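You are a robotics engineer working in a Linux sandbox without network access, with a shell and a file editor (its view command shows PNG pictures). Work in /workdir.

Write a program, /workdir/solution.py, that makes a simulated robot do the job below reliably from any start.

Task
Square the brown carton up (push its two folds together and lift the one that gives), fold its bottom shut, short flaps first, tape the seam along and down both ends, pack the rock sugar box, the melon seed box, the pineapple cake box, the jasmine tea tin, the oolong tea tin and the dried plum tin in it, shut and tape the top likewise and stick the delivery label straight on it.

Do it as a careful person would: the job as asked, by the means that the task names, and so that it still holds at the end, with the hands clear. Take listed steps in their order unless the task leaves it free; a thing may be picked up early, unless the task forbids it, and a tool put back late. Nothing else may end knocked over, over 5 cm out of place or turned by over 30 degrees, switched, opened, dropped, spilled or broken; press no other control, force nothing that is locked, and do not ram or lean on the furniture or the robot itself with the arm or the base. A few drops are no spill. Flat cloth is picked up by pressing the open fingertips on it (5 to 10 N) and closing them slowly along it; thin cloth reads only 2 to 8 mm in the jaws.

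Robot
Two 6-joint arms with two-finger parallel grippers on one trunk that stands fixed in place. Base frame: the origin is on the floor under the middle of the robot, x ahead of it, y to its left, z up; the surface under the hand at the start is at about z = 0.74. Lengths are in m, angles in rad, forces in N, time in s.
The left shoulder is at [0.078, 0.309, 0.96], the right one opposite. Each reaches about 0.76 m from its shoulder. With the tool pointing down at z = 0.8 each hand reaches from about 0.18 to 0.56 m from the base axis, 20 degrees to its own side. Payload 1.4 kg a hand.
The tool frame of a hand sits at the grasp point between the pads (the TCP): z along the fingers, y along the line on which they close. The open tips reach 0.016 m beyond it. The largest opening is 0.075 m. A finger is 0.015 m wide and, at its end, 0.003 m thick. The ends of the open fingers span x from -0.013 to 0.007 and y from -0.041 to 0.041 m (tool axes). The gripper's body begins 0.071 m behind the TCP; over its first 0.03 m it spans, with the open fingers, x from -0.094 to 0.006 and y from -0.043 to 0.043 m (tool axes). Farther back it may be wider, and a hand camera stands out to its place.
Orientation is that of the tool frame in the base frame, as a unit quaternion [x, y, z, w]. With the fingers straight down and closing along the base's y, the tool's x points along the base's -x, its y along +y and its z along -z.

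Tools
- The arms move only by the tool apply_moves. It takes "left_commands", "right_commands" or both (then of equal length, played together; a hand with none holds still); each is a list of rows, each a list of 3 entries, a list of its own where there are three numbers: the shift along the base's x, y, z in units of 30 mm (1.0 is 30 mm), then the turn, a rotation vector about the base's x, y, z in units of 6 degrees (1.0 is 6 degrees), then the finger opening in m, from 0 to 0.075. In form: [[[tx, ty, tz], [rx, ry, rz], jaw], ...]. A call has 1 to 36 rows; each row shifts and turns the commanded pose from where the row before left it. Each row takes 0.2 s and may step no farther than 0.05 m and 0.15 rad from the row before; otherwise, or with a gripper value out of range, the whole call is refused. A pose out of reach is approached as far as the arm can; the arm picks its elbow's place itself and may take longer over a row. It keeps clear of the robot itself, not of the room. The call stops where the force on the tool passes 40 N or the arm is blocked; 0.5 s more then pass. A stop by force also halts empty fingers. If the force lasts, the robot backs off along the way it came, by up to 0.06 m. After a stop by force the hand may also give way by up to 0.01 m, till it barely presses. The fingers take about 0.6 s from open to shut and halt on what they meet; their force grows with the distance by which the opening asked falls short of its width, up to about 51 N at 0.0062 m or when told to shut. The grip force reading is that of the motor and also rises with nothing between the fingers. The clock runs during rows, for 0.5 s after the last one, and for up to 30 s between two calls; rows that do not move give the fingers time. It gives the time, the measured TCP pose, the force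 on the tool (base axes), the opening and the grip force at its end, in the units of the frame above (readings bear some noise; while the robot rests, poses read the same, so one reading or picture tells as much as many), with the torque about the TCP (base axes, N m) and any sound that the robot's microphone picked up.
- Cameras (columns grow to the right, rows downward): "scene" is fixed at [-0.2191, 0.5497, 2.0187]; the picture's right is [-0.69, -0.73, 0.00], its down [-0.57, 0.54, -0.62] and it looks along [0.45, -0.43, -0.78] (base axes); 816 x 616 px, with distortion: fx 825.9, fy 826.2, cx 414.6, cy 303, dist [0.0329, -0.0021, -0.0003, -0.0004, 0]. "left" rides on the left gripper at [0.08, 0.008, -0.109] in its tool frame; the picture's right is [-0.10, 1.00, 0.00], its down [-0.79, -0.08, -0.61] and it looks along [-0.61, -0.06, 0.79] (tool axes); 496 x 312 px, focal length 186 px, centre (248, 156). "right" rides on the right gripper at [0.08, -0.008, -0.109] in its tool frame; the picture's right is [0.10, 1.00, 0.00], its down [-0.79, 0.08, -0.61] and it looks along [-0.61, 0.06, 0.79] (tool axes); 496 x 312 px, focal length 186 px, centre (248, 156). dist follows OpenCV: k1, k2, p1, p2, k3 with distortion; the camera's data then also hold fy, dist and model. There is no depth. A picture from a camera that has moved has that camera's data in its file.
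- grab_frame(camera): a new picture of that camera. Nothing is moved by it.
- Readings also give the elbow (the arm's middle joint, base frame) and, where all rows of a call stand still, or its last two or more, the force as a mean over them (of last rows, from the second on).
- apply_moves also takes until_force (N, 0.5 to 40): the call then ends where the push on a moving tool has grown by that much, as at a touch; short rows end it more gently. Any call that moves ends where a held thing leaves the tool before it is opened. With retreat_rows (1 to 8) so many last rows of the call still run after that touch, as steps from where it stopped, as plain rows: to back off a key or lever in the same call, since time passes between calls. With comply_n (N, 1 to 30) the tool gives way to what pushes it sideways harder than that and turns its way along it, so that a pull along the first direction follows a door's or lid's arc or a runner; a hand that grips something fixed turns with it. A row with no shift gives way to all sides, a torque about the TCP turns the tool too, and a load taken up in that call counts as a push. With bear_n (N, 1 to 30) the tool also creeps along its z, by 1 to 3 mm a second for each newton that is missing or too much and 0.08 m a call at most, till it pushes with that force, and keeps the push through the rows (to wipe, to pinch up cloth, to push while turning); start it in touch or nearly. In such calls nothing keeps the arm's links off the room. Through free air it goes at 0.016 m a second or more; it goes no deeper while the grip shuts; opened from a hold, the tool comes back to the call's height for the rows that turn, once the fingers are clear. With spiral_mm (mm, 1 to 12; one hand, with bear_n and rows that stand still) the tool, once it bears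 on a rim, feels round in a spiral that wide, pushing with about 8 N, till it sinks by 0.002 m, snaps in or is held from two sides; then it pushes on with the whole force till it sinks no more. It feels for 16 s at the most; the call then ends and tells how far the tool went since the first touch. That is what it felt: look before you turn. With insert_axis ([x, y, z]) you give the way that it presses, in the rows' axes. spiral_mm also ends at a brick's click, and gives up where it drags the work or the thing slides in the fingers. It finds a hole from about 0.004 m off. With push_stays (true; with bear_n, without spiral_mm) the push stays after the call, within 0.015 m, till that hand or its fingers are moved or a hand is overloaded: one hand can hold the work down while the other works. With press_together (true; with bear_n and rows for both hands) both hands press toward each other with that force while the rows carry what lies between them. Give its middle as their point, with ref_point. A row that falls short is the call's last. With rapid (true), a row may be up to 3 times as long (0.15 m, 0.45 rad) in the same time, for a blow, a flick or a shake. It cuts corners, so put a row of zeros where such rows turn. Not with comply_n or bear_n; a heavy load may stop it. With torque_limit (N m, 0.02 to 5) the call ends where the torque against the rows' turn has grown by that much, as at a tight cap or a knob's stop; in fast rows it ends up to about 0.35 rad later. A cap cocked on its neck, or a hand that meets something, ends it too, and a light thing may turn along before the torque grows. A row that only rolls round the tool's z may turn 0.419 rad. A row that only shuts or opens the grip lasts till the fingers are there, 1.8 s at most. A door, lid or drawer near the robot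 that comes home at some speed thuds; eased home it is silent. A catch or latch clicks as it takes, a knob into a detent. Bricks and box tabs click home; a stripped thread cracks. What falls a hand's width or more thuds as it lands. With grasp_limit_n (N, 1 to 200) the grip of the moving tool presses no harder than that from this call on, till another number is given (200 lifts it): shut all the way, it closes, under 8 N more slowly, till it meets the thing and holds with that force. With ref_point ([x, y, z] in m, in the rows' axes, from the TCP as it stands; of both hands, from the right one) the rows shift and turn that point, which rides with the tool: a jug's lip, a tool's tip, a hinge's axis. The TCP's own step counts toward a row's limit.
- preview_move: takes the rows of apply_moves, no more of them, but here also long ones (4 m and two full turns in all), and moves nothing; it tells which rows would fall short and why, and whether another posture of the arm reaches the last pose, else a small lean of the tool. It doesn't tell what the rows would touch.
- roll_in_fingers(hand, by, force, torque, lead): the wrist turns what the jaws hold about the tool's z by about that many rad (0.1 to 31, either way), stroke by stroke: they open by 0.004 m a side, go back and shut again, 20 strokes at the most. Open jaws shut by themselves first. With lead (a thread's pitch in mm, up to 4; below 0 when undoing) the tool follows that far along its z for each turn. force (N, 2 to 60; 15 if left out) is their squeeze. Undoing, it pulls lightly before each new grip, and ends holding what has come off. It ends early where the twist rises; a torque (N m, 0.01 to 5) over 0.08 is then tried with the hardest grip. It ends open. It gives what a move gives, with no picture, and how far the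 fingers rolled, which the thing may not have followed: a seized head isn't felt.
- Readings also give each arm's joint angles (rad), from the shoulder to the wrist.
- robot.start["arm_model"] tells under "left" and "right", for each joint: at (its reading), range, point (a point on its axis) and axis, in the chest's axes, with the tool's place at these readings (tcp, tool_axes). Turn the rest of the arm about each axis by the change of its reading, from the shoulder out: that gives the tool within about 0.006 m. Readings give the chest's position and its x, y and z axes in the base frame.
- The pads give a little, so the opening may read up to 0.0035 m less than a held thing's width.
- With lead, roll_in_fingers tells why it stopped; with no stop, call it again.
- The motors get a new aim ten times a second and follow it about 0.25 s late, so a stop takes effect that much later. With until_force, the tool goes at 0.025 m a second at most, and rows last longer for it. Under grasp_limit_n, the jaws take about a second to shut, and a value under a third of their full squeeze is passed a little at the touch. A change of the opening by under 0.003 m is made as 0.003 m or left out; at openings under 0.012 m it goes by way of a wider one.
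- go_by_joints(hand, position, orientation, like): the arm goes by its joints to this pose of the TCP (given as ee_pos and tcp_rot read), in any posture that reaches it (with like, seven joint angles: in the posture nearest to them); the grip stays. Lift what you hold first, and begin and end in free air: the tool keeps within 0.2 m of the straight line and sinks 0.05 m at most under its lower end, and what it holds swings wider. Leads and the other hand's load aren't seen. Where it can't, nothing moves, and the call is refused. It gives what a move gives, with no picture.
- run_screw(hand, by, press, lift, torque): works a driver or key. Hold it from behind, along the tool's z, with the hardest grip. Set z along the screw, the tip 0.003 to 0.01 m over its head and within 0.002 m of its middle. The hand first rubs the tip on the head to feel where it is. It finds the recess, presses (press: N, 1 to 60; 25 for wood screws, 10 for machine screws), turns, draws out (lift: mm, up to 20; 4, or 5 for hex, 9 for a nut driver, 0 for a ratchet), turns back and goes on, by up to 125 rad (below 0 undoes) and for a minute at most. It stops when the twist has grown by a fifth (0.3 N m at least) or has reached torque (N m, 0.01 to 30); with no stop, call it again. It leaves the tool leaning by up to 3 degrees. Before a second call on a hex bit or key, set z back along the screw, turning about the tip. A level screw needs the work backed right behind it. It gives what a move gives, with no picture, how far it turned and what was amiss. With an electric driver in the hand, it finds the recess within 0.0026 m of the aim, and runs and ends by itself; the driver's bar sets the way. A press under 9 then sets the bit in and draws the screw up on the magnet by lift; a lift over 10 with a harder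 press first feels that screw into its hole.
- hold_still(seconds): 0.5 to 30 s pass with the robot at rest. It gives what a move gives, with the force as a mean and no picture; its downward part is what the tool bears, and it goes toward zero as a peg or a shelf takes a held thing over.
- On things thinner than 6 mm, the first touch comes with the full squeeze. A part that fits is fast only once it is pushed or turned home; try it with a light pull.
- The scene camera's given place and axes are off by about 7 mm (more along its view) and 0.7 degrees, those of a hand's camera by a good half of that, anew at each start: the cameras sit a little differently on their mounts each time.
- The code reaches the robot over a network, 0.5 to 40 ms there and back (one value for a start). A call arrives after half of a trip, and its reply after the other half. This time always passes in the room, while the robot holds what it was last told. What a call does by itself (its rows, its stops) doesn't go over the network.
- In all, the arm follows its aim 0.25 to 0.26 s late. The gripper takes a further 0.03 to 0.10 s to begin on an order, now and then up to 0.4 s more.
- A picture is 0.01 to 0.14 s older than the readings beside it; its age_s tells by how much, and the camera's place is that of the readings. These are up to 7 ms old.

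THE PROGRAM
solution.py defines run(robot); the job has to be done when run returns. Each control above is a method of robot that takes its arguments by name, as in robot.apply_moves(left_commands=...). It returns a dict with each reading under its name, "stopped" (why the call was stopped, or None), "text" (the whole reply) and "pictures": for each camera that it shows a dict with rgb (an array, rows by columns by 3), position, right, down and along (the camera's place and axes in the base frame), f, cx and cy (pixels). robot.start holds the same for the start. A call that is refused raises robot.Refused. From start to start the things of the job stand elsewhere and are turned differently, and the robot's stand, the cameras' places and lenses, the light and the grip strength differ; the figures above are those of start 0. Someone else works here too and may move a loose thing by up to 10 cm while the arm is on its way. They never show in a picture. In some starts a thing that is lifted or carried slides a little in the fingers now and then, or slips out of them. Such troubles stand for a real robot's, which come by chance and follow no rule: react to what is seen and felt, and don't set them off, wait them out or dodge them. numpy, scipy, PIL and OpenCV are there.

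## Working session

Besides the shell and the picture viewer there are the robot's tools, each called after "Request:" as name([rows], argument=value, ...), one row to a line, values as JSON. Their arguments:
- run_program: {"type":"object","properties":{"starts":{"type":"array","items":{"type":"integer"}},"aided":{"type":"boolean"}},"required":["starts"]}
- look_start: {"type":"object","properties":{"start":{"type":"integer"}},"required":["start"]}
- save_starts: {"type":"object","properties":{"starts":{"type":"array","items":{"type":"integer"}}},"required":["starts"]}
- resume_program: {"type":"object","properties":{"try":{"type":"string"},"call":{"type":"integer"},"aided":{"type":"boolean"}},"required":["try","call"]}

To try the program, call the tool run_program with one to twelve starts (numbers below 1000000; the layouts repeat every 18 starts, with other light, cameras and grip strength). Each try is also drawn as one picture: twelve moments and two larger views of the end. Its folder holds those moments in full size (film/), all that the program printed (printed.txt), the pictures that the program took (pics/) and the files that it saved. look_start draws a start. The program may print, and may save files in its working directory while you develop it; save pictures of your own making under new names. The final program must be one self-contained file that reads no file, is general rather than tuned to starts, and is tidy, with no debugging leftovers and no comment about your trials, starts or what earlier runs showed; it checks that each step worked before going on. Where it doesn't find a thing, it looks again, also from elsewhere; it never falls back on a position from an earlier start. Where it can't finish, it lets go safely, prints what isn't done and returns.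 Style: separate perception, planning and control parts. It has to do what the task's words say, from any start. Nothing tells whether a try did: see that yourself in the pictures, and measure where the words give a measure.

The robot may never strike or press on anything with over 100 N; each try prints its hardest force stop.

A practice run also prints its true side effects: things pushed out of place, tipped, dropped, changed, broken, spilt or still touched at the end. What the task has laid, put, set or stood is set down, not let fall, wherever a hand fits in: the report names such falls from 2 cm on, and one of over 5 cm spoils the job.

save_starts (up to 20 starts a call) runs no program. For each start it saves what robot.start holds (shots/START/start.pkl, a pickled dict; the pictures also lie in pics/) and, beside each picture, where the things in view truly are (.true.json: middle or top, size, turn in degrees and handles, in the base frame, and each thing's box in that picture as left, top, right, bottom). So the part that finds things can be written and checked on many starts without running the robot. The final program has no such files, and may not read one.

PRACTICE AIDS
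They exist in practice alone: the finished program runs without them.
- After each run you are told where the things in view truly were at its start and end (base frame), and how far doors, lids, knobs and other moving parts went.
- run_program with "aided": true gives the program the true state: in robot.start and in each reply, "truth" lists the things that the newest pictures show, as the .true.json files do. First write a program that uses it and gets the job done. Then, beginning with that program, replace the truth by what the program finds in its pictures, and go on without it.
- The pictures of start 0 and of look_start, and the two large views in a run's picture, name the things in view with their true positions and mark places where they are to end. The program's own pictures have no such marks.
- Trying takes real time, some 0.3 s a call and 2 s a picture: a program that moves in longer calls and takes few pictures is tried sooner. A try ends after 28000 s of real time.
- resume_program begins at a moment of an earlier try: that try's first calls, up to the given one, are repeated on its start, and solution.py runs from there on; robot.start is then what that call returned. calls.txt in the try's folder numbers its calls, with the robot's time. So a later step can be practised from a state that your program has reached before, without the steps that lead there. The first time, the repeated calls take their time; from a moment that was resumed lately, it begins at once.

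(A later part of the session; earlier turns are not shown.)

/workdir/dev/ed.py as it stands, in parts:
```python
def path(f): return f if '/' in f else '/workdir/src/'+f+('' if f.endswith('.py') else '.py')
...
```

Request:
run_program(starts=[169,170,171,172,173,174,175,176,177,178,179,180])

```text
start 169: the program ran to its end; ended at 1893 s after 844 calls; force stops 0; side effects: none; picture: runs/141_start169/film.png
truly, at the start (base frame, m): brown carton middle [0.395, -0.25, 0.742], turned -53.0 degrees; rock sugar box middle [0.37, -0.022, 0.758], turned -61.0 degrees; brown carton inside top [0.359, -0.277, 0.818], turned -53.0 degrees; melon seed box middle [0.412, 0.075, 0.759], turned 80.0 degrees; pineapple cake box middle [0.662, 0.065, 0.755], turned -30.0 degrees; jasmine tea tin middle [0.476, -0.026, 0.76], turned -159.0 degrees; oolong tea tin middle [0.632, -0.031, 0.76], turned 165.0 degrees; dried plum tin middle [0.524, 0.093, 0.757], turned -80.0 degrees; delivery label middle [0.644, -0.188, 0.815], turned -77.0 degrees; brown carton left bottom flap middle [0.306, -0.273, 0.748], turned to 0.0 degrees (shut 90.0, open 0.0); brown carton left wall middle [0.373, -0.222, 0.748], turned to 2.0 degrees (shut 90.0, open 0.0); brown carton front bottom flap middle [0.324, -0.304, 0.742], turned to 0.0 degrees (shut 90.0, open 0.0); brown carton left top flap middle [0.441, -0.171, 0.748], turned to 0.0 degrees (shut 90.0, open 0.0); brown carton back bottom flap middle [0.414, -0.424, 0.751], turned to 0.0 degrees (shut 90.0, open 0.0); brown carton back wall middle [0.485, -0.37, 0.751], turned to 178.0 degrees (shut 90.0, open 0.0); brown carton front top flap middle [0.466, -0.197, 0.742], turned to 0.0 degrees (shut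 90.0, open 0.0)
truly, at the end (base frame, m): brown carton middle [0.463, -0.028, 0.792], turned -117.0 degrees; pineapple cake box middle [0.331, -0.043, 0.802], turned 143.0 degrees; delivery label middle [0.422, -0.007, 0.845], turned -27.0 degrees
truly, parts that move: brown carton left bottom flap turns from 90 (shut) to 0 (open) degrees: 0 at the start, 0 to 155.8 on the way, 90.2 at the end; brown carton left wall turns from 90 (shut) to 0 (open) degrees: 2 at the start, 2 to 135 on the way, 89.9 at the end; brown carton front bottom flap turns from 90 (shut) to 0 (open) degrees: 0 at the start, -2.2 to 90.3 on the way, 90 at the end; brown carton left top flap turns from 90 (shut) to 0 (open) degrees: 0 at the start, -1.5 to 148.1 on the way, 89.8 at the end; brown carton back bottom flap turns from 90 (shut) to 0 (open) degrees: 0 at the start, -0.1 to 90.3 on the way, 90 at the end; brown carton back wall turns from 90 (shut) to 0 (open) degrees: 178 at the start, 45 to 178 on the way, 90.1 at the end; brown carton front top flap turns from 90 (shut) to 0 (open) degrees: 0 at the start, -0.6 to 90.3 on the way, 90.1 at the end; brown carton back top flap turns from 90 (shut) to 0 (open) degrees: -0 at the start, -1.9 to 90.3 on the way, 89.9 at the end
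Trying again: the jasmine tea tin is not between the fingers, which are 0.000 m apart.

start 170: the program ran to its end; ended at 3025 s after 1223 calls; force stops 0; side effects: tp jasmine on the floor; picture: runs/141_start170/film.png
truly, at the start (base frame, m): brown carton middle [0.462, -0.264, 0.742], turned -76.0 degrees; rock sugar box middle [0.32, 0.11, 0.758], turned 168.0 degrees; brown carton inside top [0.419, -0.275, 0.818], turned -76.0 degrees; melon seed box middle [0.404, 0.1, 0.759], turned 29.0 degrees; pineapple cake box middle [0.562, -0.067, 0.755], turned -32.0 degrees; jasmine tea tin middle [0.327, -0.097, 0.76], turned -25.0 degrees; oolong tea tin middle [0.43, -0.012, 0.76], turned 105.0 degrees; dried plum tin middle [0.616, 0.062, 0.757], turned 104.0 degrees; delivery label middle [0.667, -0.195, 0.815], turned -121.0 degrees; brown carton left bottom flap middle [0.371, -0.251, 0.748], turned to 0.0 degrees (shut 90.0, open 0.0); brown carton front bottom flap middle [0.376, -0.286, 0.742], turned to 0.0 degrees (shut 90.0, open 0.0); brown carton left wall middle [0.453, -0.23, 0.748], turned to 2.0 degrees (shut 90.0, open 0.0); brown carton back bottom flap middle [0.413, -0.431, 0.751], turned to 0.0 degrees (shut 90.0, open 0.0); brown carton left top flap middle [0.536, -0.209, 0.748], turned to 0.0 degrees (shut 90.0, open 0.0); brown carton back wall middle [0.499, -0.409, 0.751], turned to 178.0 degrees (shut 90.0, open 0.0); brown carton front top flap middle [0.548, -0.242, 0.742], turned to 0.0 degrees (shut 90.0, open 0.0)
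truly, at the end (base frame, m): brown carton middle [0.424, -0.123, 0.792], turned -13.0 degrees; rock sugar box middle [0.418, -0.163, 0.763], turned 81.0 degrees; brown carton inside top [0.406, -0.198, 0.748], turned -13.0 degrees; melon seed box middle [0.405, -0.23, 0.764], turned 76.0 degrees; pineapple cake box middle [0.48, -0.18, 0.797], turned 89.0 degrees; jasmine tea tin middle [0.456, 0.633, 0.026], turned -2.0 degrees; oolong tea tin middle [0.465, -0.243, 0.767], turned -32.0 degrees; dried plum tin middle [0.48, -0.179, 0.764], turned 63.0 degrees; delivery label middle [0.667, -0.195, 0.815], turned -121.0 degrees; brown carton back top flap middle [0.388, -0.272, 0.881], turned to 1.2 degrees (shut 90.0, open 0.0)
truly, parts that move: brown carton left bottom flap turns from 90 (shut) to 0 (open) degrees: 0 at the start, 0 to 155.9 on the way, 90.7 at the end; brown carton front bottom flap turns from 90 (shut) to 0 (open) degrees: 0 at the start, -2.8 to 90.3 on the way, 90.1 at the end; brown carton left wall turns from 90 (shut) to 0 (open) degrees: 2 at the start, 2 to 135 on the way, 90 at the end; brown carton back bottom flap turns from 90 (shut) to 0 (open) degrees: 0 at the start, 0 to 90.3 on the way, 90 at the end; brown carton left top flap turns from 90 (shut) to 0 (open) degrees: 0 at the start, -1.5 to 0 on the way, -1.5 at the end; brown carton back wall turns from 90 (shut) to 0 (open) degrees: 178 at the start, 45 to 178 on the way, 90 at the end; brown carton front top flap turns from 90 (shut) to 0 (open) degrees: 0 at the start, -1.8 to 1.4 on the way, 0.8 at the end; brown carton back top flap turns from 90 (shut) to 0 (open) degrees: 0 at the start, 0 to 1.7 on the way, 1.2 at the end
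Trying again: the jasmine tea tin is not to be seen.
Trying again: the jasmine tea tin is not to be seen.
Trying again: the jasmine tea tin is not to be seen.
Trying again: the jasmine tea tin is not to be seen.
Trying again: the jasmine tea tin is not to be seen.
Trying again: the jasmine tea tin is not to be seen.
Stopped: the jasmine tea tin is not to be seen. Not done: pack the goods, fold the short top flaps, shut and tape the top, put the tape gun back, stick the label on.

start 171: the program ran to its end; ended at 1969 s after 887 calls; force stops 0; side effects: none; picture: runs/141_start171/film.png
truly, at the start (base frame, m): brown carton middle [0.438, -0.205, 0.742], turned -92.0 degrees; rock sugar box middle [0.369, 0.158, 0.758], turned 89.0 degrees; brown carton inside top [0.394, -0.203, 0.818], turned -92.0 degrees; melon seed box middle [0.369, -0.014, 0.759], turned 85.0 degrees; pineapple cake box middle [0.613, 0.055, 0.755], turned 53.0 degrees; jasmine tea tin middle [0.488, 0.055, 0.76], turned -156.0 degrees; oolong tea tin middle [0.712, -0.004, 0.76], turned -34.0 degrees; dried plum tin middle [0.511, -0.03, 0.757], turned -9.0 degrees; delivery label middle [0.653, -0.222, 0.815], turned -92.0 degrees; brown carton front bottom flap middle [0.349, -0.201, 0.742], turned to 0.0 degrees (shut 90.0, open 0.0); brown carton left bottom flap middle [0.355, -0.166, 0.748], turned to 0.0 degrees (shut 90.0, open 0.0); brown carton back bottom flap middle [0.343, -0.351, 0.751], turned to 0.0 degrees (shut 90.0, open 0.0); brown carton left wall middle [0.44, -0.169, 0.748], turned to 2.0 degrees (shut 90.0, open 0.0); brown carton back wall middle [0.432, -0.354, 0.751], turned to 178.0 degrees (shut 90.0, open 0.0); brown carton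 front top flap middle [0.527, -0.208, 0.742], turned to 0.0 degrees (shut 90.0, open 0.0); brown carton left top flap middle [0.524, -0.173, 0.748], turned to 0.0 degrees (shut 90.0, open 0.0)
truly, at the end (base frame, m): brown carton middle [0.462, -0.025, 0.792], turned -118.0 degrees; oolong tea tin middle [0.332, -0.034, 0.801], turned 172.0 degrees; delivery label middle [0.428, 0.0, 0.845], turned -28.0 degrees
truly, parts that move: brown carton front bottom flap turns from 90 (shut) to 0 (open) degrees: 0 at the start, -2.5 to 90.4 on the way, 90 at the end; brown carton left bottom flap turns from 90 (shut) to 0 (open) degrees: 0 at the start, 0 to 153.9 on the way, 89.7 at the end; brown carton back bottom flap turns from 90 (shut) to 0 (open) degrees: 0 at the start, 0 to 90.3 on the way, 90 at the end; brown carton left wall turns from 90 (shut) to 0 (open) degrees: 2 at the start, 2 to 111.5 on the way, 90 at the end; brown carton back wall turns from 90 (shut) to 0 (open) degrees: 178 at the start, 45 to 178 on the way, 90 at the end; brown carton front top flap turns from 90 (shut) to 0 (open) degrees: 0 at the start, -1.6 to 90.3 on the way, 90.1 at the end; brown carton left top flap turns from 90 (shut) to 0 (open) degrees: 0 at the start, -1.4 to 152.7 on the way, 91.3 at the end; brown carton right bottom flap turns from 90 (shut) to 0 (open) degrees: -0 at the start, -0.3 to 145.3 on the way, 89.7 at the end

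start 172: the program ran to its end; ended at 2432 s after 1057 calls; force stops 1, the hardest at 40 N; side effects: none; picture: runs/141_start172/film.png
truly, at the start (base frame, m): brown carton middle [0.299, -0.045, 0.742], turned -90.0 degrees; rock sugar box middle [0.21, 0.305, 0.758], turned -28.0 degrees; brown carton inside top [0.254, -0.045, 0.818], turned -90.0 degrees; melon seed box middle [0.551, 0.267, 0.759], turned 110.0 degrees; pineapple cake box middle [0.225, 0.179, 0.755], turned -103.0 degrees; jasmine tea tin middle [0.527, 0.153, 0.76], turned -40.0 degrees; oolong tea tin middle [0.426, 0.13, 0.76], turned -121.0 degrees; dried plum tin middle [0.421, 0.281, 0.757], turned 50.0 degrees; delivery label middle [0.529, 0.01, 0.815], turned -90.0 degrees; brown carton left wall middle [0.299, -0.01, 0.748], turned to 2.0 degrees (shut 90.0, open 0.0); brown carton left bottom flap middle [0.214, -0.01, 0.748], turned to 0.0 degrees (shut 90.0, open 0.0); brown carton front bottom flap middle [0.21, -0.045, 0.742], turned to 0.0 degrees (shut 90.0, open 0.0); brown carton left top flap middle [0.384, -0.01, 0.748], turned to 0.0 degrees (shut 90.0, open 0.0); brown carton front top flap middle [0.388, -0.045, 0.742], turned to 0.0 degrees (shut 90.0, open 0.0); brown carton back wall middle [0.299, -0.195, 0.751], turned to 178.0 degrees (shut 90.0, open 0.0); brown carton back bottom flap middle [0.21, -0.195, 0.751], turned to 0.0 degrees (shut 90.0, open 0.0)
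truly, at the end (base frame, m): brown carton middle [0.465, -0.187, 0.792], turned -62.0 degrees; delivery label middle [0.426, -0.211, 0.845], turned -152.0 degrees; long post middle [0.319, -0.671, 0.827], turned 90.0 degrees; long post middle [0.369, -0.671, 0.827], turned 90.0 degrees; red tape gun middle [0.333, -0.453, 0.769], turned 6.0 degrees; copper valve needle middle [0.269, -0.719, 0.805], turned 90.0 degrees; brown carton back top flap middle [0.364, -0.243, 0.843], turned to 90.0 degrees (shut 90.0, open 0.0); long post middle [0.419, -0.671, 0.827], turned 90.0 degrees; brown carton right top flap middle [0.432, -0.289, 0.839], turned to 89.9 degrees (shut 90.0, open 0.0); short post middle [0.319, -0.719, 0.791], turned 90.0 degrees; brown carton back wall middle [0.33, -0.261, 0.792], turned to 90.8 degrees (shut 90.0, open 0.0); short post middle [0.369, -0.719, 0.791], turned 90.0 degrees; post block middle [0.344, -0.695, 0.755], turned -90.0 degrees; brown carton right wall middle [0.45, -0.323, 0.792], turned to 89.2 degrees (shut 90.0, open 0.0)
truly, parts that move: brown carton left wall turns from 90 (shut) to 0 (open) degrees: 2 at the start, 2 to 135 on the way, 89.2 at the end; brown carton left bottom flap turns from 90 (shut) to 0 (open) degrees: 0 at the start, 0 to 159.3 on the way, 92.6 at the end; brown carton front bottom flap turns from 90 (shut) to 0 (open) degrees: 0 at the start, -2.5 to 90.4 on the way, 90 at the end; brown carton left top flap turns from 90 (shut) to 0 (open) degrees: 0 at the start, -1.5 to 153.3 on the way, 91.5 at the end; brown carton front top flap turns from 90 (shut) to 0 (open) degrees: 0 at the start, -2.8 to 90.3 on the way, 90.2 at the end; brown carton back wall turns from 90 (shut) to 0 (open)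 degrees: 178 at the start, 45 to 178 on the way, 90.8 at the end; brown carton back bottom flap turns from 90 (shut) to 0 (open) degrees: 0 at the start, 0 to 90.4 on the way, 90 at the end; brown carton back top flap turns from 90 (shut) to 0 (open) degrees: 0 at the start, -2.2 to 90.3 on the way, 90 at the end
Trying again: the carton has not given.
Trying again: stopped in row 4 (left hand): the force on the tool passed its limit at 40 N (the readings are from after the stop).
Trying again: no way to square the carton up.
Trying again: the left hand is not where it should be.

start 173: the program ran to its end; ended at 2026 s after 930 calls; force stops 0; side effects: none; picture: runs/141_start173/film.png
truly, at the start (base frame, m): brown carton middle [0.386, -0.183, 0.742], turned -104.0 degrees; rock sugar box middle [0.285, 0.217, 0.758], turned 1.0 degrees; brown carton inside top [0.343, -0.172, 0.818], turned -104.0 degrees; melon seed box middle [0.474, 0.027, 0.759], turned 14.0 degrees; pineapple cake box middle [0.512, 0.194, 0.755], turned -158.0 degrees; jasmine tea tin middle [0.353, 0.089, 0.76], turned 28.0 degrees; oolong tea tin middle [0.66, 0.014, 0.76], turned -2.0 degrees; dried plum tin middle [0.558, 0.087, 0.757], turned -28.0 degrees; delivery label middle [0.579, -0.09, 0.815], turned -90.0 degrees; brown carton left wall middle [0.395, -0.149, 0.748], turned to 2.0 degrees (shut 90.0, open 0.0); brown carton left bottom flap middle [0.312, -0.128, 0.748], turned to 0.0 degrees (shut 90.0, open 0.0); brown carton front bottom flap middle [0.3, -0.161, 0.742], turned to 0.0 degrees (shut 90.0, open 0.0); brown carton left top flap middle [0.477, -0.169, 0.748], turned to 0.0 degrees (shut 90.0, open 0.0); brown carton front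 top flap middle [0.472, -0.204, 0.742], turned to 0.0 degrees (shut 90.0, open 0.0); brown carton back wall middle [0.35, -0.328, 0.751], turned to 178.0 degrees (shut 90.0, open 0.0); brown carton back bottom flap middle [0.264, -0.307, 0.751], turned to 0.0 degrees (shut 90.0, open 0.0)
truly, at the end (base frame, m): brown carton middle [0.561, 0.075, 0.792], turned -118.0 degrees; oolong tea tin middle [0.428, 0.062, 0.801], turned -92.0 degrees; delivery label middle [0.46, 0.117, 0.845], turned -29.0 degrees
truly, parts that move: brown carton left wall turns from 90 (shut) to 0 (open) degrees: 2 at the start, 2 to 96 on the way, 89.9 at the end; brown carton left bottom flap turns from 90 (shut) to 0 (open) degrees: 0 at the start, 0 to 151.8 on the way, 89.7 at the end; brown carton front bottom flap turns from 90 (shut) to 0 (open) degrees: 0 at the start, -2.5 to 90.3 on the way, 90 at the end; brown carton left top flap turns from 90 (shut) to 0 (open) degrees: 0 at the start, -0.9 to 151.1 on the way, 90.2 at the end; brown carton front top flap turns from 90 (shut) to 0 (open) degrees: 0 at the start, -2.7 to 90.3 on the way, 90.1 at the end; brown carton back wall turns from 90 (shut) to 0 (open) degrees: 178 at the start, 45 to 178 on the way, 90.1 at the end; brown carton back bottom flap turns from 90 (shut) to 0 (open) degrees: 0 at the start, 0 to 90.3 on the way, 90 at the end; brown carton right bottom flap turns from 90 (shut) to 0 (open) degrees: -0 at the start, -0 to 143.4 on the way, 89.7 at the end
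Trying again: the right hand is not where it should be.
Trying again: stopped in row 5 (right hand): the held thing left the tool.

start 174: the program ran to its end; ended at 1887 s after 879 calls; force stops 0; side effects: none; picture: runs/141_start174/film.png
truly, at the start (base frame, m): brown carton middle [0.5, -0.048, 0.742], turned -85.0 degrees; rock sugar box middle [0.392, 0.276, 0.758], turned 57.0 degrees; brown carton inside top [0.455, -0.052, 0.818], turned -85.0 degrees; melon seed box middle [0.502, 0.233, 0.759], turned 36.0 degrees; pineapple cake box middle [0.499, 0.132, 0.755], turned -41.0 degrees; jasmine tea tin middle [0.632, 0.176, 0.76], turned -52.0 degrees; oolong tea tin middle [0.77, 0.181, 0.76], turned 44.0 degrees; dried plum tin middle [0.687, 0.261, 0.757], turned -84.0 degrees; delivery label middle [0.74, 0.023, 0.815], turned -88.0 degrees; brown carton left bottom flap middle [0.412, -0.02, 0.748], turned to 0.0 degrees (shut 90.0, open 0.0); brown carton front bottom flap middle [0.411, -0.055, 0.742], turned to 0.0 degrees (shut 90.0, open 0.0); brown carton back bottom flap middle [0.423, -0.205, 0.751], turned to 0.0 degrees (shut 90.0, open 0.0); brown carton left wall middle [0.497, -0.013, 0.748], turned to 2.0 degrees (shut 90.0, open 0.0); brown carton back wall middle [0.512, -0.198, 0.751], turned to 178.0 degrees (shut 90.0, open 0.0); brown carton left top flap middle [0.582, -0.006, 0.748], turned to 0.0 degrees (shut 90.0, open 0.0); brown carton front top flap middle [0.588, -0.041, 0.742], turned to 0.0 degrees (shut 90.0, open 0.0)
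truly, at the end (base frame, m): brown carton middle [0.507, -0.014, 0.792], turned -117.0 degrees; dried plum tin middle [0.377, -0.02, 0.804], turned 152.0 degrees; delivery label middle [0.41, 0.035, 0.845], turned -27.0 degrees
truly, parts that move: brown carton left bottom flap turns from 90 (shut) to 0 (open) degrees: 0 at the start, 0 to 151.4 on the way, 89.7 at the end; brown carton front bottom flap turns from 90 (shut) to 0 (open) degrees: 0 at the start, -2.1 to 90.4 on the way, 90 at the end; brown carton back bottom flap turns from 90 (shut) to 0 (open) degrees: 0 at the start, -0.2 to 90.4 on the way, 90 at the end; brown carton left wall turns from 90 (shut) to 0 (open) degrees: 2 at the start, 2 to 135 on the way, 91.2 at the end; brown carton back wall turns from 90 (shut) to 0 (open) degrees: 178 at the start, 45 to 178 on the way, 88.8 at the end; brown carton left top flap turns from 90 (shut) to 0 (open) degrees: 0 at the start, -0.8 to 154 on the way, 92.1 at the end; brown carton front top flap turns from 90 (shut) to 0 (open) degrees: 0 at the start, -3.2 to 90.3 on the way, 90.1 at the end; brown carton back top flap turns from 90 (shut) to 0 (open) degrees: 0 at the start, -1.9 to 90.3 on the way, 90 at the end

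start 175: the program ran to its end; ended at 2277 s after 1035 calls; force stops 0; side effects: none; picture: runs/141_start175/film.png
truly, at the start (base frame, m): brown carton middle [0.419, -0.168, 0.742], turned -73.0 degrees; rock sugar box middle [0.283, 0.184, 0.758], turned 61.0 degrees; brown carton inside top [0.376, -0.181, 0.818], turned -73.0 degrees; melon seed box middle [0.382, 0.164, 0.759], turned 44.0 degrees; pineapple cake box middle [0.508, 0.206, 0.755], turned -53.0 degrees; jasmine tea tin middle [0.289, 0.022, 0.76], turned -49.0 degrees; oolong tea tin middle [0.515, 0.065, 0.76], turned 126.0 degrees; dried plum tin middle [0.636, 0.137, 0.757], turned 70.0 degrees; delivery label middle [0.672, -0.091, 0.815], turned -119.0 degrees; brown carton left bottom flap middle [0.328, -0.159, 0.748], turned to 0.0 degrees (shut 90.0, open 0.0); brown carton front bottom flap middle [0.334, -0.194, 0.742], turned to 0.0 degrees (shut 90.0, open 0.0); brown carton left wall middle [0.409, -0.135, 0.748], turned to 2.0 degrees (shut 90.0, open 0.0); brown carton left top flap middle [0.49, -0.11, 0.748], turned to 0.0 degrees (shut 90.0, open 0.0); brown carton back bottom flap middle [0.377, -0.337, 0.751], turned to 0.0 degrees (shut 90.0, open 0.0); brown carton front top flap middle [0.504, -0.143, 0.742], turned to 0.0 degrees (shut 90.0, open 0.0); brown carton back wall middle [0.462, -0.312, 0.751], turned to 178.0 degrees (shut 90.0, open 0.0)
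truly, at the end (base frame, m): brown carton middle [0.43, 0.008, 0.792], turned -119.0 degrees; brown carton inside top [0.363, 0.046, 0.748], turned -119.0 degrees; delivery label middle [0.39, 0.03, 0.845], turned -29.0 degrees
truly, parts that move: brown carton left bottom flap turns from 90 (shut) to 0 (open) degrees: 0 at the start, 0 to 154.9 on the way, 89.8 at the end; brown carton front bottom flap turns from 90 (shut) to 0 (open) degrees: 0 at the start, -2.6 to 90.3 on the way, 90 at the end; brown carton left wall turns from 90 (shut) to 0 (open) degrees: 2 at the start, 2 to 135 on the way, 89.7 at the end; brown carton left top flap turns from 90 (shut) to 0 (open) degrees: 0 at the start, -0.6 to 149.9 on the way, 89.9 at the end; brown carton back bottom flap turns from 90 (shut) to 0 (open) degrees: 0 at the start, -0.5 to 90.3 on the way, 90 at the end; brown carton front top flap turns from 90 (shut) to 0 (open) degrees: 0 at the start, -1.3 to 90.3 on the way, 90.1 at the end; brown carton back wall turns from 90 (shut) to 0 (open) degrees: 178 at the start, 45 to 178 on the way, 90.3 at the end; brown carton back top flap turns from 90 (shut) to 0 (open) degrees: 0 at the start, -2 to 90.2 on the way, 89.7 at the end
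Trying again: the carton has not given.
Trying again: the carton has not given.
Trying again: the carton has not given.
Trying again: the carton has not given.
Trying again: the carton has not given.
Trying again: the rock sugar box is not between the fingers, which are 0.000 m apart.

start 176: the program ran to its end; ended at 1925 s after 826 calls; force stops 0; side effects: none; picture: runs/141_start176/film.png
truly, at the start (base frame, m): brown carton middle [0.352, -0.226, 0.742], turned -92.0 degrees; rock sugar box middle [0.257, 0.132, 0.758], turned 43.0 degrees; brown carton inside top [0.308, -0.225, 0.818], turned -92.0 degrees; melon seed box middle [0.364, 0.091, 0.759], turned -55.0 degrees; pineapple cake box middle [0.57, 0.122, 0.755], turned -83.0 degrees; jasmine tea tin middle [0.325, -0.048, 0.76], turned 120.0 degrees; oolong tea tin middle [0.435, 0.001, 0.76], turned 0.0 degrees; dried plum tin middle [0.481, 0.082, 0.757], turned 122.0 degrees; delivery label middle [0.587, -0.086, 0.815], turned -90.0 degrees; brown carton left wall middle [0.354, -0.191, 0.748], turned to 2.0 degrees (shut 90.0, open 0.0); brown carton left bottom flap middle [0.269, -0.188, 0.748], turned to 0.0 degrees (shut 90.0, open 0.0); brown carton front bottom flap middle [0.264, -0.223, 0.742], turned to 0.0 degrees (shut 90.0, open 0.0); brown carton left top flap middle [0.439, -0.194, 0.748], turned to 0.0 degrees (shut 90.0, open 0.0); brown carton front top flap middle [0.441, -0.23, 0.742], turned to 0.0 degrees (shut 90.0, open 0.0); brown carton back wall middle [0.347, -0.376, 0.751], turned to 178.0 degrees (shut 90.0, open 0.0); brown carton back bottom flap middle [0.258, -0.373, 0.751], turned to 0.0 degrees (shut 90.0, open 0.0)
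truly, at the end (base frame, m): brown carton middle [0.596, 0.073, 0.792], turned -118.0 degrees; delivery label middle [0.498, 0.121, 0.845], turned -28.0 degrees; red tape gun middle [0.356, -0.542, 0.769], turned 16.0 degrees
truly, parts that move: brown carton left wall turns from 90 (shut) to 0 (open) degrees: 2 at the start, 2 to 96.9 on the way, 89.9 at the end; brown carton left bottom flap turns from 90 (shut) to 0 (open) degrees: 0 at the start, 0 to 154.9 on the way, 89.7 at the end; brown carton front bottom flap turns from 90 (shut) to 0 (open) degrees: 0 at the start, -2.5 to 90.3 on the way, 90 at the end; brown carton left top flap turns from 90 (shut) to 0 (open) degrees: 0 at the start, -0.3 to 148.5 on the way, 89.7 at the end; brown carton front top flap turns from 90 (shut) to 0 (open) degrees: 0 at the start, -1.6 to 90.3 on the way, 90 at the end; brown carton back wall turns from 90 (shut) to 0 (open) degrees: 178 at the start, 45 to 178 on the way, 90.1 at the end; brown carton back bottom flap turns from 90 (shut) to 0 (open) degrees: 0 at the start, 0 to 90.4 on the way, 90 at the end; brown carton back top flap turns from 90 (shut) to 0 (open) degrees: 0 at the start, -2.5 to 90.3 on the way, 89.9 at the end
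Trying again: a pose is out of reach.

start 177: the program ran to its end; ended at 2058 s after 927 calls; force stops 0; side effects: none; picture: runs/141_start177/film.png
truly, at the start (base frame, m): brown carton middle [0.382, -0.215, 0.742], turned -75.0 degrees; rock sugar box middle [0.395, 0.12, 0.758], turned -60.0 degrees; brown carton inside top [0.339, -0.226, 0.818], turned -75.0 degrees; melon seed box middle [0.454, -0.004, 0.759], turned 178.0 degrees; pineapple cake box middle [0.618, 0.006, 0.755], turned 69.0 degrees; jasmine tea tin middle [0.359, 0.032, 0.76], turned 62.0 degrees; oolong tea tin middle [0.622, 0.103, 0.76], turned 25.0 degrees; dried plum tin middle [0.531, 0.14, 0.757], turned 54.0 degrees; delivery label middle [0.617, -0.142, 0.815], turned -89.0 degrees; brown carton left bottom flap middle [0.291, -0.202, 0.748], turned to 0.0 degrees (shut 90.0, open 0.0); brown carton front bottom flap middle [0.296, -0.237, 0.742], turned to 0.0 degrees (shut 90.0, open 0.0); brown carton left wall middle [0.373, -0.181, 0.748], turned to 2.0 degrees (shut 90.0, open 0.0); brown carton left top flap middle [0.456, -0.159, 0.748], turned to 0.0 degrees (shut 90.0, open 0.0); brown carton front top flap middle [0.468, -0.192, 0.742], turned to 0.0 degrees (shut 90.0, open 0.0); brown carton back bottom flap middle [0.334, -0.382, 0.751], turned to 0.0 degrees (shut 90.0, open 0.0); brown carton back wall middle [0.42, -0.36, 0.751], turned to 178.0 degrees (shut 90.0, open 0.0)
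truly, at the end (base frame, m): brown carton middle [0.43, -0.007, 0.792], turned -117.0 degrees; pineapple cake box middle [0.303, -0.02, 0.797], turned -39.0 degrees; delivery label middle [0.394, 0.016, 0.845], turned -27.0 degrees; brown carton left top flap middle [0.395, 0.096, 0.838], turned to 92.3 degrees (shut 90.0, open 0.0)
truly, parts that move: brown carton left bottom flap turns from 90 (shut) to 0 (open) degrees: 0 at the start, 0 to 149.8 on the way, 89.7 at the end; brown carton front bottom flap turns from 90 (shut) to 0 (open) degrees: 0 at the start, -5.7 to 90.3 on the way, 90 at the end; brown carton left wall turns from 90 (shut) to 0 (open) degrees: 2 at the start, 2 to 135 on the way, 91.6 at the end; brown carton left top flap turns from 90 (shut) to 0 (open) degrees: 0 at the start, -0.9 to 154.2 on the way, 92.3 at the end; brown carton front top flap turns from 90 (shut) to 0 (open) degrees: 0 at the start, -0.9 to 90.3 on the way, 90.1 at the end; brown carton back bottom flap turns from 90 (shut) to 0 (open) degrees: 0 at the start, 0 to 90.3 on the way, 90 at the end; brown carton back wall turns from 90 (shut) to 0 (open) degrees: 178 at the start, 45 to 178 on the way, 88.4 at the end; brown carton back top flap turns from 90 (shut) to 0 (open) degrees: 0 at the start, -2.5 to 90.3 on the way, 89.9 at the end
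Trying again: the right hand is not where it should be.
Trying again: stopped in row 7 (right hand): the held thing left the tool.

start 178: the program ran to its end; ended at 2091 s after 981 calls; force stops 1, the hardest at 40 N; side effects: tp plums was dropped, not set down; dried plum tin was let fall 6 cm into its place; picture: runs/141_start178/film.png
truly, at the start (base frame, m): rock sugar box middle [0.477, 0.015, 0.758], turned 127.0 degrees; brown carton inside top [0.4, -0.241, 0.818], turned -83.0 degrees; melon seed box middle [0.41, -0.072, 0.759], turned -105.0 degrees; pineapple cake box middle [0.575, 0.01, 0.755], turned 156.0 degrees; jasmine tea tin middle [0.295, -0.06, 0.76], turned -51.0 degrees; oolong tea tin middle [0.276, 0.056, 0.76], turned -64.0 degrees; dried plum tin middle [0.65, -0.098, 0.757], turned -105.0 degrees; delivery label middle [0.628, -0.212, 0.815], turned -98.0 degrees; brown carton left bottom flap middle [0.356, -0.21, 0.748], turned to 0.0 degrees (shut 90.0, open 0.0); brown carton front bottom flap middle [0.356, -0.246, 0.742], turned to 0.0 degrees (shut 90.0, open 0.0); brown carton left wall middle [0.44, -0.201, 0.748], turned to 2.0 degrees (shut 90.0, open 0.0); brown carton back bottom flap middle [0.374, -0.395, 0.751], turned to 0.0 degrees (shut 90.0, open 0.0); brown carton back wall middle [0.462, -0.384, 0.751], turned to 178.0 degrees (shut 90.0, open 0.0); brown carton left top flap middle [0.525, -0.191, 0.748], turned to 0.0 degrees (shut 90.0, open 0.0); brown carton front top flap middle [0.533, -0.225, 0.742], turned to 0.0 degrees (shut 90.0, open 0.0); brown carton back top flap middle [0.55, -0.374, 0.751], turned to 0.0 degrees (shut 90.0, open 0.0)
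truly, at the end (base frame, m): brown carton middle [0.402, -0.116, 0.792], turned -12.0 degrees; rock sugar box middle [0.389, -0.225, 0.764], turned 77.0 degrees; brown carton inside top [0.387, -0.191, 0.748], turned -12.0 degrees; melon seed box middle [0.405, -0.161, 0.765], turned 79.0 degrees; pineapple cake box middle [0.466, -0.172, 0.802], turned -90.0 degrees; jasmine tea tin middle [0.467, -0.169, 0.767], turned -100.0 degrees; oolong tea tin middle [0.449, -0.238, 0.767], turned -64.0 degrees; dried plum tin middle [0.672, -0.132, 0.757], turned -103.0 degrees; delivery label middle [0.628, -0.212, 0.815], turned -98.0 degrees; brown carton back top flap middle [0.371, -0.266, 0.881], turned to 0.8 degrees (shut 90.0, open 0.0); brown carton left top flap middle [0.276, -0.169, 0.877], turned to -0.9 degrees (shut 90.0, open 0.0)
truly, parts that move: brown carton left bottom flap turns from 90 (shut) to 0 (open) degrees: 0 at the start, 0 to 156.8 on the way, 91 at the end; brown carton front bottom flap turns from 90 (shut) to 0 (open) degrees: 0 at the start, -2.7 to 90.4 on the way, 90.1 at the end; brown carton left wall turns from 90 (shut) to 0 (open) degrees: 2 at the start, 2 to 108.3 on the way, 90.1 at the end; brown carton back bottom flap turns from 90 (shut) to 0 (open) degrees: 0 at the start, 0 to 90.4 on the way, 90 at the end; brown carton back wall turns from 90 (shut) to 0 (open) degrees: 178 at the start, 45 to 178 on the way, 89.9 at the end; brown carton left top flap turns from 90 (shut) to 0 (open) degrees: 0 at the start, -0.9 to 0 on the way, -0.9 at the end; brown carton front top flap turns from 90 (shut) to 0 (open) degrees: 0 at the start, -1.7 to 1.1 on the way, 0.1 at the end; brown carton back top flap turns from 90 (shut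) to 0 (open) degrees: 0 at the start, 0 to 1.4 on the way, 0.8 at the end
Trying again: the carton has not given.
Trying again: the right hand is not where it should be.
Trying again: the carton has not given.
Trying again: the carton has not given.
Trying again: stopped in row 7 (right hand): the held thing left the tool.
Trying again: stopped in row 5 (right hand): the held thing left the tool.
Trying again: move refused: row 1 steps farther than a row can; nothing moved.
Trying again: the right hand is not where it should be.
Trying again: the right hand is not where it should be.
Trying again: the right hand is not where it should be.
Trying again: the right hand is not where it should be.
Trying again: stopped in row 24 (right hand): the force on the tool passed its limit at 40 N (the readings are from after the stop).
Trying again: there is no room to work on the carton.
Trying again: there is no room to work on the carton.
Trying again: there is no room to work on the carton.
Trying again: there is no room to work on the carton.
Trying again: there is no room to work on the carton.
Trying again: there is no room to work on the carton.
Stopped: there is no room to work on the carton. Not done: pack the goods, fold the short top flaps, shut and tape the top, put the tape gun back, stick the label on.

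start 179: the program ran to its end; ended at 2180 s after 991 calls; force stops 0; side effects: none; picture: runs/141_start179/film.png
truly, at the start (base frame, m): brown carton middle [0.437, -0.151, 0.742], turned -93.0 degrees; rock sugar box middle [0.574, 0.239, 0.758], turned 177.0 degrees; brown carton inside top [0.392, -0.149, 0.818], turned -93.0 degrees; melon seed box middle [0.525, 0.013, 0.759], turned 143.0 degrees; pineapple cake box middle [0.418, 0.005, 0.755], turned 82.0 degrees; jasmine tea tin middle [0.275, 0.031, 0.76], turned 61.0 degrees; oolong tea tin middle [0.649, 0.185, 0.76], turned 34.0 degrees; dried plum tin middle [0.502, 0.15, 0.757], turned 132.0 degrees; delivery label middle [0.629, -0.04, 0.815], turned -90.0 degrees; brown carton left bottom flap middle [0.354, -0.112, 0.748], turned to 0.0 degrees (shut 90.0, open 0.0); brown carton front bottom flap middle [0.348, -0.147, 0.742], turned to 0.0 degrees (shut 90.0, open 0.0); brown carton left wall middle [0.438, -0.116, 0.748], turned to 2.0 degrees (shut 90.0, open 0.0); brown carton back bottom flap middle [0.341, -0.297, 0.751], turned to 0.0 degrees (shut 90.0, open 0.0); brown carton back wall middle [0.43, -0.301, 0.751], turned to 178.0 degrees (shut 90.0, open 0.0); brown carton left top flap middle [0.523, -0.12, 0.748], turned to 0.0 degrees (shut 90.0, open 0.0); brown carton front top flap middle [0.526, -0.155, 0.742], turned to 0.0 degrees (shut 90.0, open 0.0)
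truly, at the end (base frame, m): brown carton middle [0.434, 0.074, 0.792], turned -120.0 degrees; oolong tea tin middle [0.302, 0.071, 0.803], turned -85.0 degrees; delivery label middle [0.392, 0.095, 0.845], turned -30.0 degrees; red tape gun middle [0.432, -0.504, 0.769], turned 5.0 degrees; brown carton left top flap middle [0.405, 0.175, 0.839], turned to 90.9 degrees (shut 90.0, open 0.0); long post middle [0.419, -0.721, 0.827], turned 90.0 degrees; brown carton back top flap middle [0.333, 0.13, 0.843], turned to 89.7 degrees (shut 90.0, open 0.0); brown carton left wall middle [0.423, 0.209, 0.792], turned to 89.0 degrees (shut 90.0, open 0.0); copper valve needle middle [0.369, -0.769, 0.805], turned 90.0 degrees; brown carton back wall middle [0.3, 0.149, 0.792], turned to 91.0 degrees (shut 90.0, open 0.0); long post middle [0.469, -0.721, 0.827], turned 90.0 degrees
truly, parts that move: brown carton left bottom flap turns from 90 (shut) to 0 (open) degrees: 0 at the start, 0 to 153 on the way, 89.7 at the end; brown carton front bottom flap turns from 90 (shut) to 0 (open) degrees: 0 at the start, -5.7 to 90.4 on the way, 90 at the end; brown carton left wall turns from 90 (shut) to 0 (open) degrees: 2 at the start, 2 to 135 on the way, 89 at the end; brown carton back bottom flap turns from 90 (shut) to 0 (open) degrees: 0 at the start, -4.2 to 90.3 on the way, 90 at the end; brown carton back wall turns from 90 (shut) to 0 (open) degrees: 178 at the start, 45 to 178 on the way, 91 at the end; brown carton left top flap turns from 90 (shut) to 0 (open) degrees: 0 at the start, -1.5 to 151.9 on the way, 90.9 at the end; brown carton front top flap turns from 90 (shut) to 0 (open) degrees: 0 at the start, -1.1 to 89.8 on the way, 89.7 at the end; brown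 carton back top flap turns from 90 (shut) to 0 (open) degrees: 0 at the start, -2.6 to 90.3 on the way, 89.7 at the end
Trying again: the carton is not to be seen as it should be.
Trying again: the carton is not to be seen as it should be.

start 180: the program ran to its end; ended at 1846 s after 865 calls; force stops 0; side effects: none; picture: runs/141_start180/film.png
truly, at the start (base frame, m): brown carton middle [0.411, -0.158, 0.742], turned -86.0 degrees; rock sugar box middle [0.603, 0.145, 0.758], turned 8.0 degrees; brown carton inside top [0.366, -0.162, 0.818], turned -86.0 degrees; melon seed box middle [0.45, 0.15, 0.759], turned 157.0 degrees; pineapple cake box middle [0.66, -0.007, 0.755], turned -118.0 degrees; jasmine tea tin middle [0.34, 0.171, 0.76], turned -101.0 degrees; oolong tea tin middle [0.47, 0.046, 0.76], turned 104.0 degrees; dried plum tin middle [0.544, 0.015, 0.757], turned -81.0 degrees; delivery label middle [0.629, -0.14, 0.815], turned -90.0 degrees; brown carton left bottom flap middle [0.324, -0.13, 0.748], turned to 0.0 degrees (shut 90.0, open 0.0); brown carton front bottom flap middle [0.322, -0.165, 0.742], turned to 0.0 degrees (shut 90.0, open 0.0); brown carton left wall middle [0.408, -0.123, 0.748], turned to 2.0 degrees (shut 90.0, open 0.0); brown carton back bottom flap middle [0.333, -0.314, 0.751], turned to 0.0 degrees (shut 90.0, open 0.0); brown carton back wall middle [0.422, -0.308, 0.751], turned to 178.0 degrees (shut 90.0, open 0.0); brown carton left top flap middle [0.493, -0.117, 0.748], turned to 0.0 degrees (shut 90.0, open 0.0); brown carton front top flap middle [0.5, -0.152, 0.742], turned to 0.0 degrees (shut 90.0, open 0.0)
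truly, at the end (base frame, m): brown carton middle [0.451, 0.008, 0.792], turned -117.0 degrees; pineapple cake box middle [0.321, -0.005, 0.802], turned 143.0 degrees; delivery label middle [0.409, 0.033, 0.845], turned -26.0 degrees; red tape gun middle [0.434, -0.605, 0.769], turned 5.0 degrees
truly, parts that move: brown carton left bottom flap turns from 90 (shut) to 0 (open) degrees: 0 at the start, 0 to 156.4 on the way, 90.9 at the end; brown carton front bottom flap turns from 90 (shut) to 0 (open) degrees: 0 at the start, -2.9 to 90.3 on the way, 90 at the end; brown carton left wall turns from 90 (shut) to 0 (open) degrees: 2 at the start, 2 to 94.2 on the way, 89.8 at the end; brown carton back bottom flap turns from 90 (shut) to 0 (open) degrees: 0 at the start, -0.6 to 90.4 on the way, 90 at the end; brown carton back wall turns from 90 (shut) to 0 (open) degrees: 178 at the start, 45 to 178 on the way, 90.2 at the end; brown carton left top flap turns from 90 (shut) to 0 (open) degrees: 0 at the start, -1.5 to 154.2 on the way, 92.2 at the end; brown carton front top flap turns from 90 (shut) to 0 (open) degrees: 0 at the start, -0.8 to 90.3 on the way, 90.1 at the end; brown carton right bottom flap turns from 90 (shut) to 0 (open) degrees: -0 at the start, -0 to 136.7 on the way, 89.7 at the end
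```

```bash
cd /workdir && cat dev/ends.py && python3 dev/ends.py 141 169 171 172 173 174 175 && cp v/a.png v/e1.png && python3 dev/ends.py 141 176 177 179 180 170 178 && cp v/a.png v/e2.png; cmp solution.py dev/final_c.py
```

```text
"""ends.py RUN starts: the large end views + last right-hand picture"""
import sys,glob,cv2,numpy as np,json,os
ims=[]
for s in sys.argv[2:]:
    r=f'/workdir/runs/{sys.argv[1]}_start{s}'
    num=lambda f:int(os.path.basename(f).split('_')[0])
    f=sorted(glob.glob(r+'/pics/*_scene.png'),key=num)[-1]; j=json.load(open(f[:-3]+'json')); im=cv2.imread(f)
    p=np.array([0.44,-0.02,0.8])-j['position']; u=int(j['cx']+j['f']*(p@j['right'])/(p@j['along'])); v=int(j['cy']+j['f']*(p@j['down'])/(p@j['along']))
    a=cv2.resize(np.pad(im,((200,200),(200,200),(0,0)))[v+200-115:v+200+115,u+200-115:u+200+115],(240,240),interpolation=cv2.INTER_CUBIC)
    h=cv2.imread(sorted(glob.glob(r+'/pics/*_right.png'),key=num)[-1])[::-1,::-1]
    b=cv2.resize(h[:,80:416],(258,240))
    x=np.hstack([a,b]); x=np.clip(x*(150/np.percentile(x,70)),0,255).astype(np.uint8); cv2.putText(x,s,(3,16),0,0.6,(0,255,255),2); ims.append(x)
ims+=[ims[0]*0]*(-len(ims)%3)
cv2.imwrite('/workdir/v/a.png',np.vstack([np.hstack(ims[i:i+3]) for i in range(0,len(ims),3)]))
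```

View /workdir/v/e1.png

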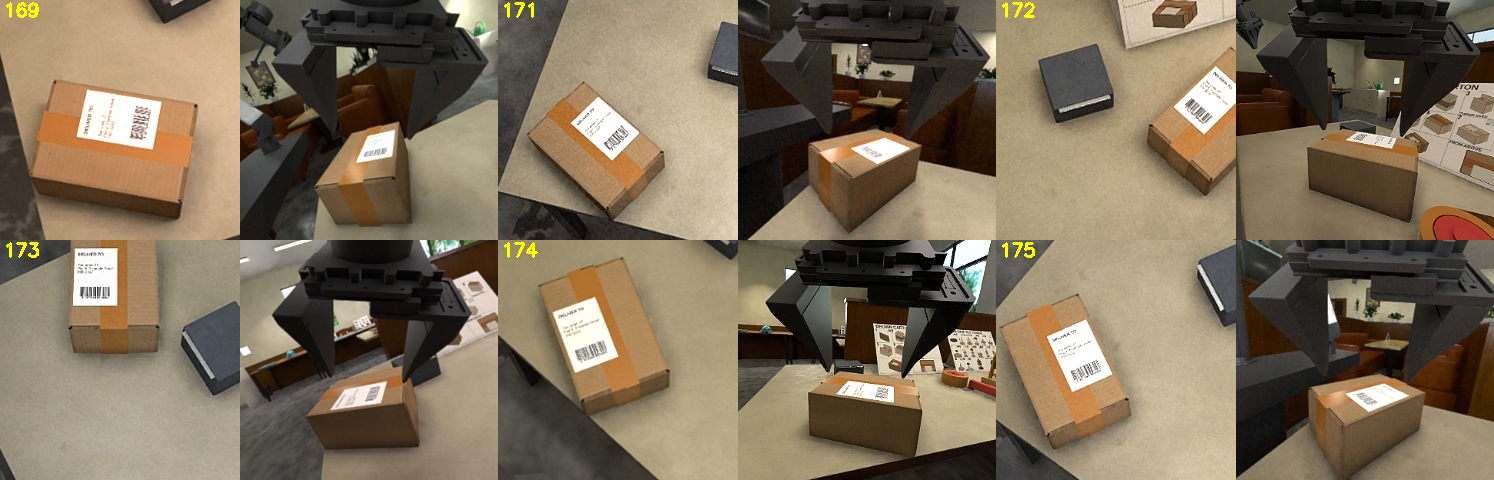

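View /workdir/v/e2.png

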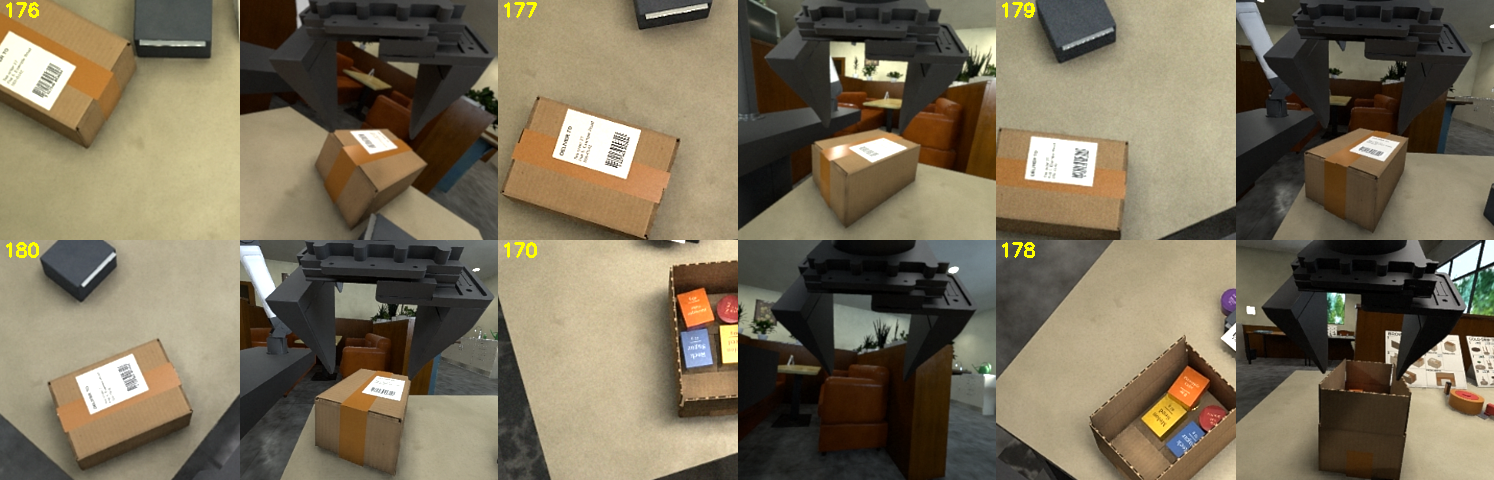

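```bash
cd /workdir && python3 - <<'E'
import glob,cv2,numpy as np,os
r='runs/141_start170'
calls=[int(l.split()[0]) for l in open(r+'/calls.txt') if 'grab_frame' in l]
num=lambda f:int(os.path.basename(f).split('_')[0])
fs=[f for f in sorted(glob.glob(r+'/pics/*.png'),key=num) if num(f)]
sc=[(c,f) for c,f in zip(calls,fs) if 'scene' in f]
print(len(calls),len(fs),[c for c,f in sc][:90])
ims=[]
for c,f in sc[:20]:
    im=cv2.resize(cv2.imread(f)[60:560,0:700],(350,250),interpolation=cv2.INTER_AREA); cv2.putText(im,str(c),(3,14),0,0.5,(0,255,255)); ims.append(im)
cv2.imwrite('v/a.png',np.vstack([np.hstack(ims[i:i+5]) for i in range(0,20,5)]))
E
```

```text
428 428 [3, 68, 71, 88, 91, 93, 97, 101, 107, 123, 126, 128, 132, 136, 142, 160, 163, 165, 169, 173, 190, 206, 218, 220, 223, 225, 229, 233, 249, 251, 254, 256, 260, 264, 285, 287, 290, 292, 296, 300, 324, 326, 329, 331, 335, 339, 352, 375, 377, 380, 382, 386, 390, 414, 416, 419, 421, 425, 429, 442, 446, 459, 503, 505, 506, 510, 514, 517, 519, 523, 527, 540, 554, 556, 559, 561, 565, 569, 586, 588, 591, 593, 597, 601, 614, 616, 619, 621, 625, 629]
```

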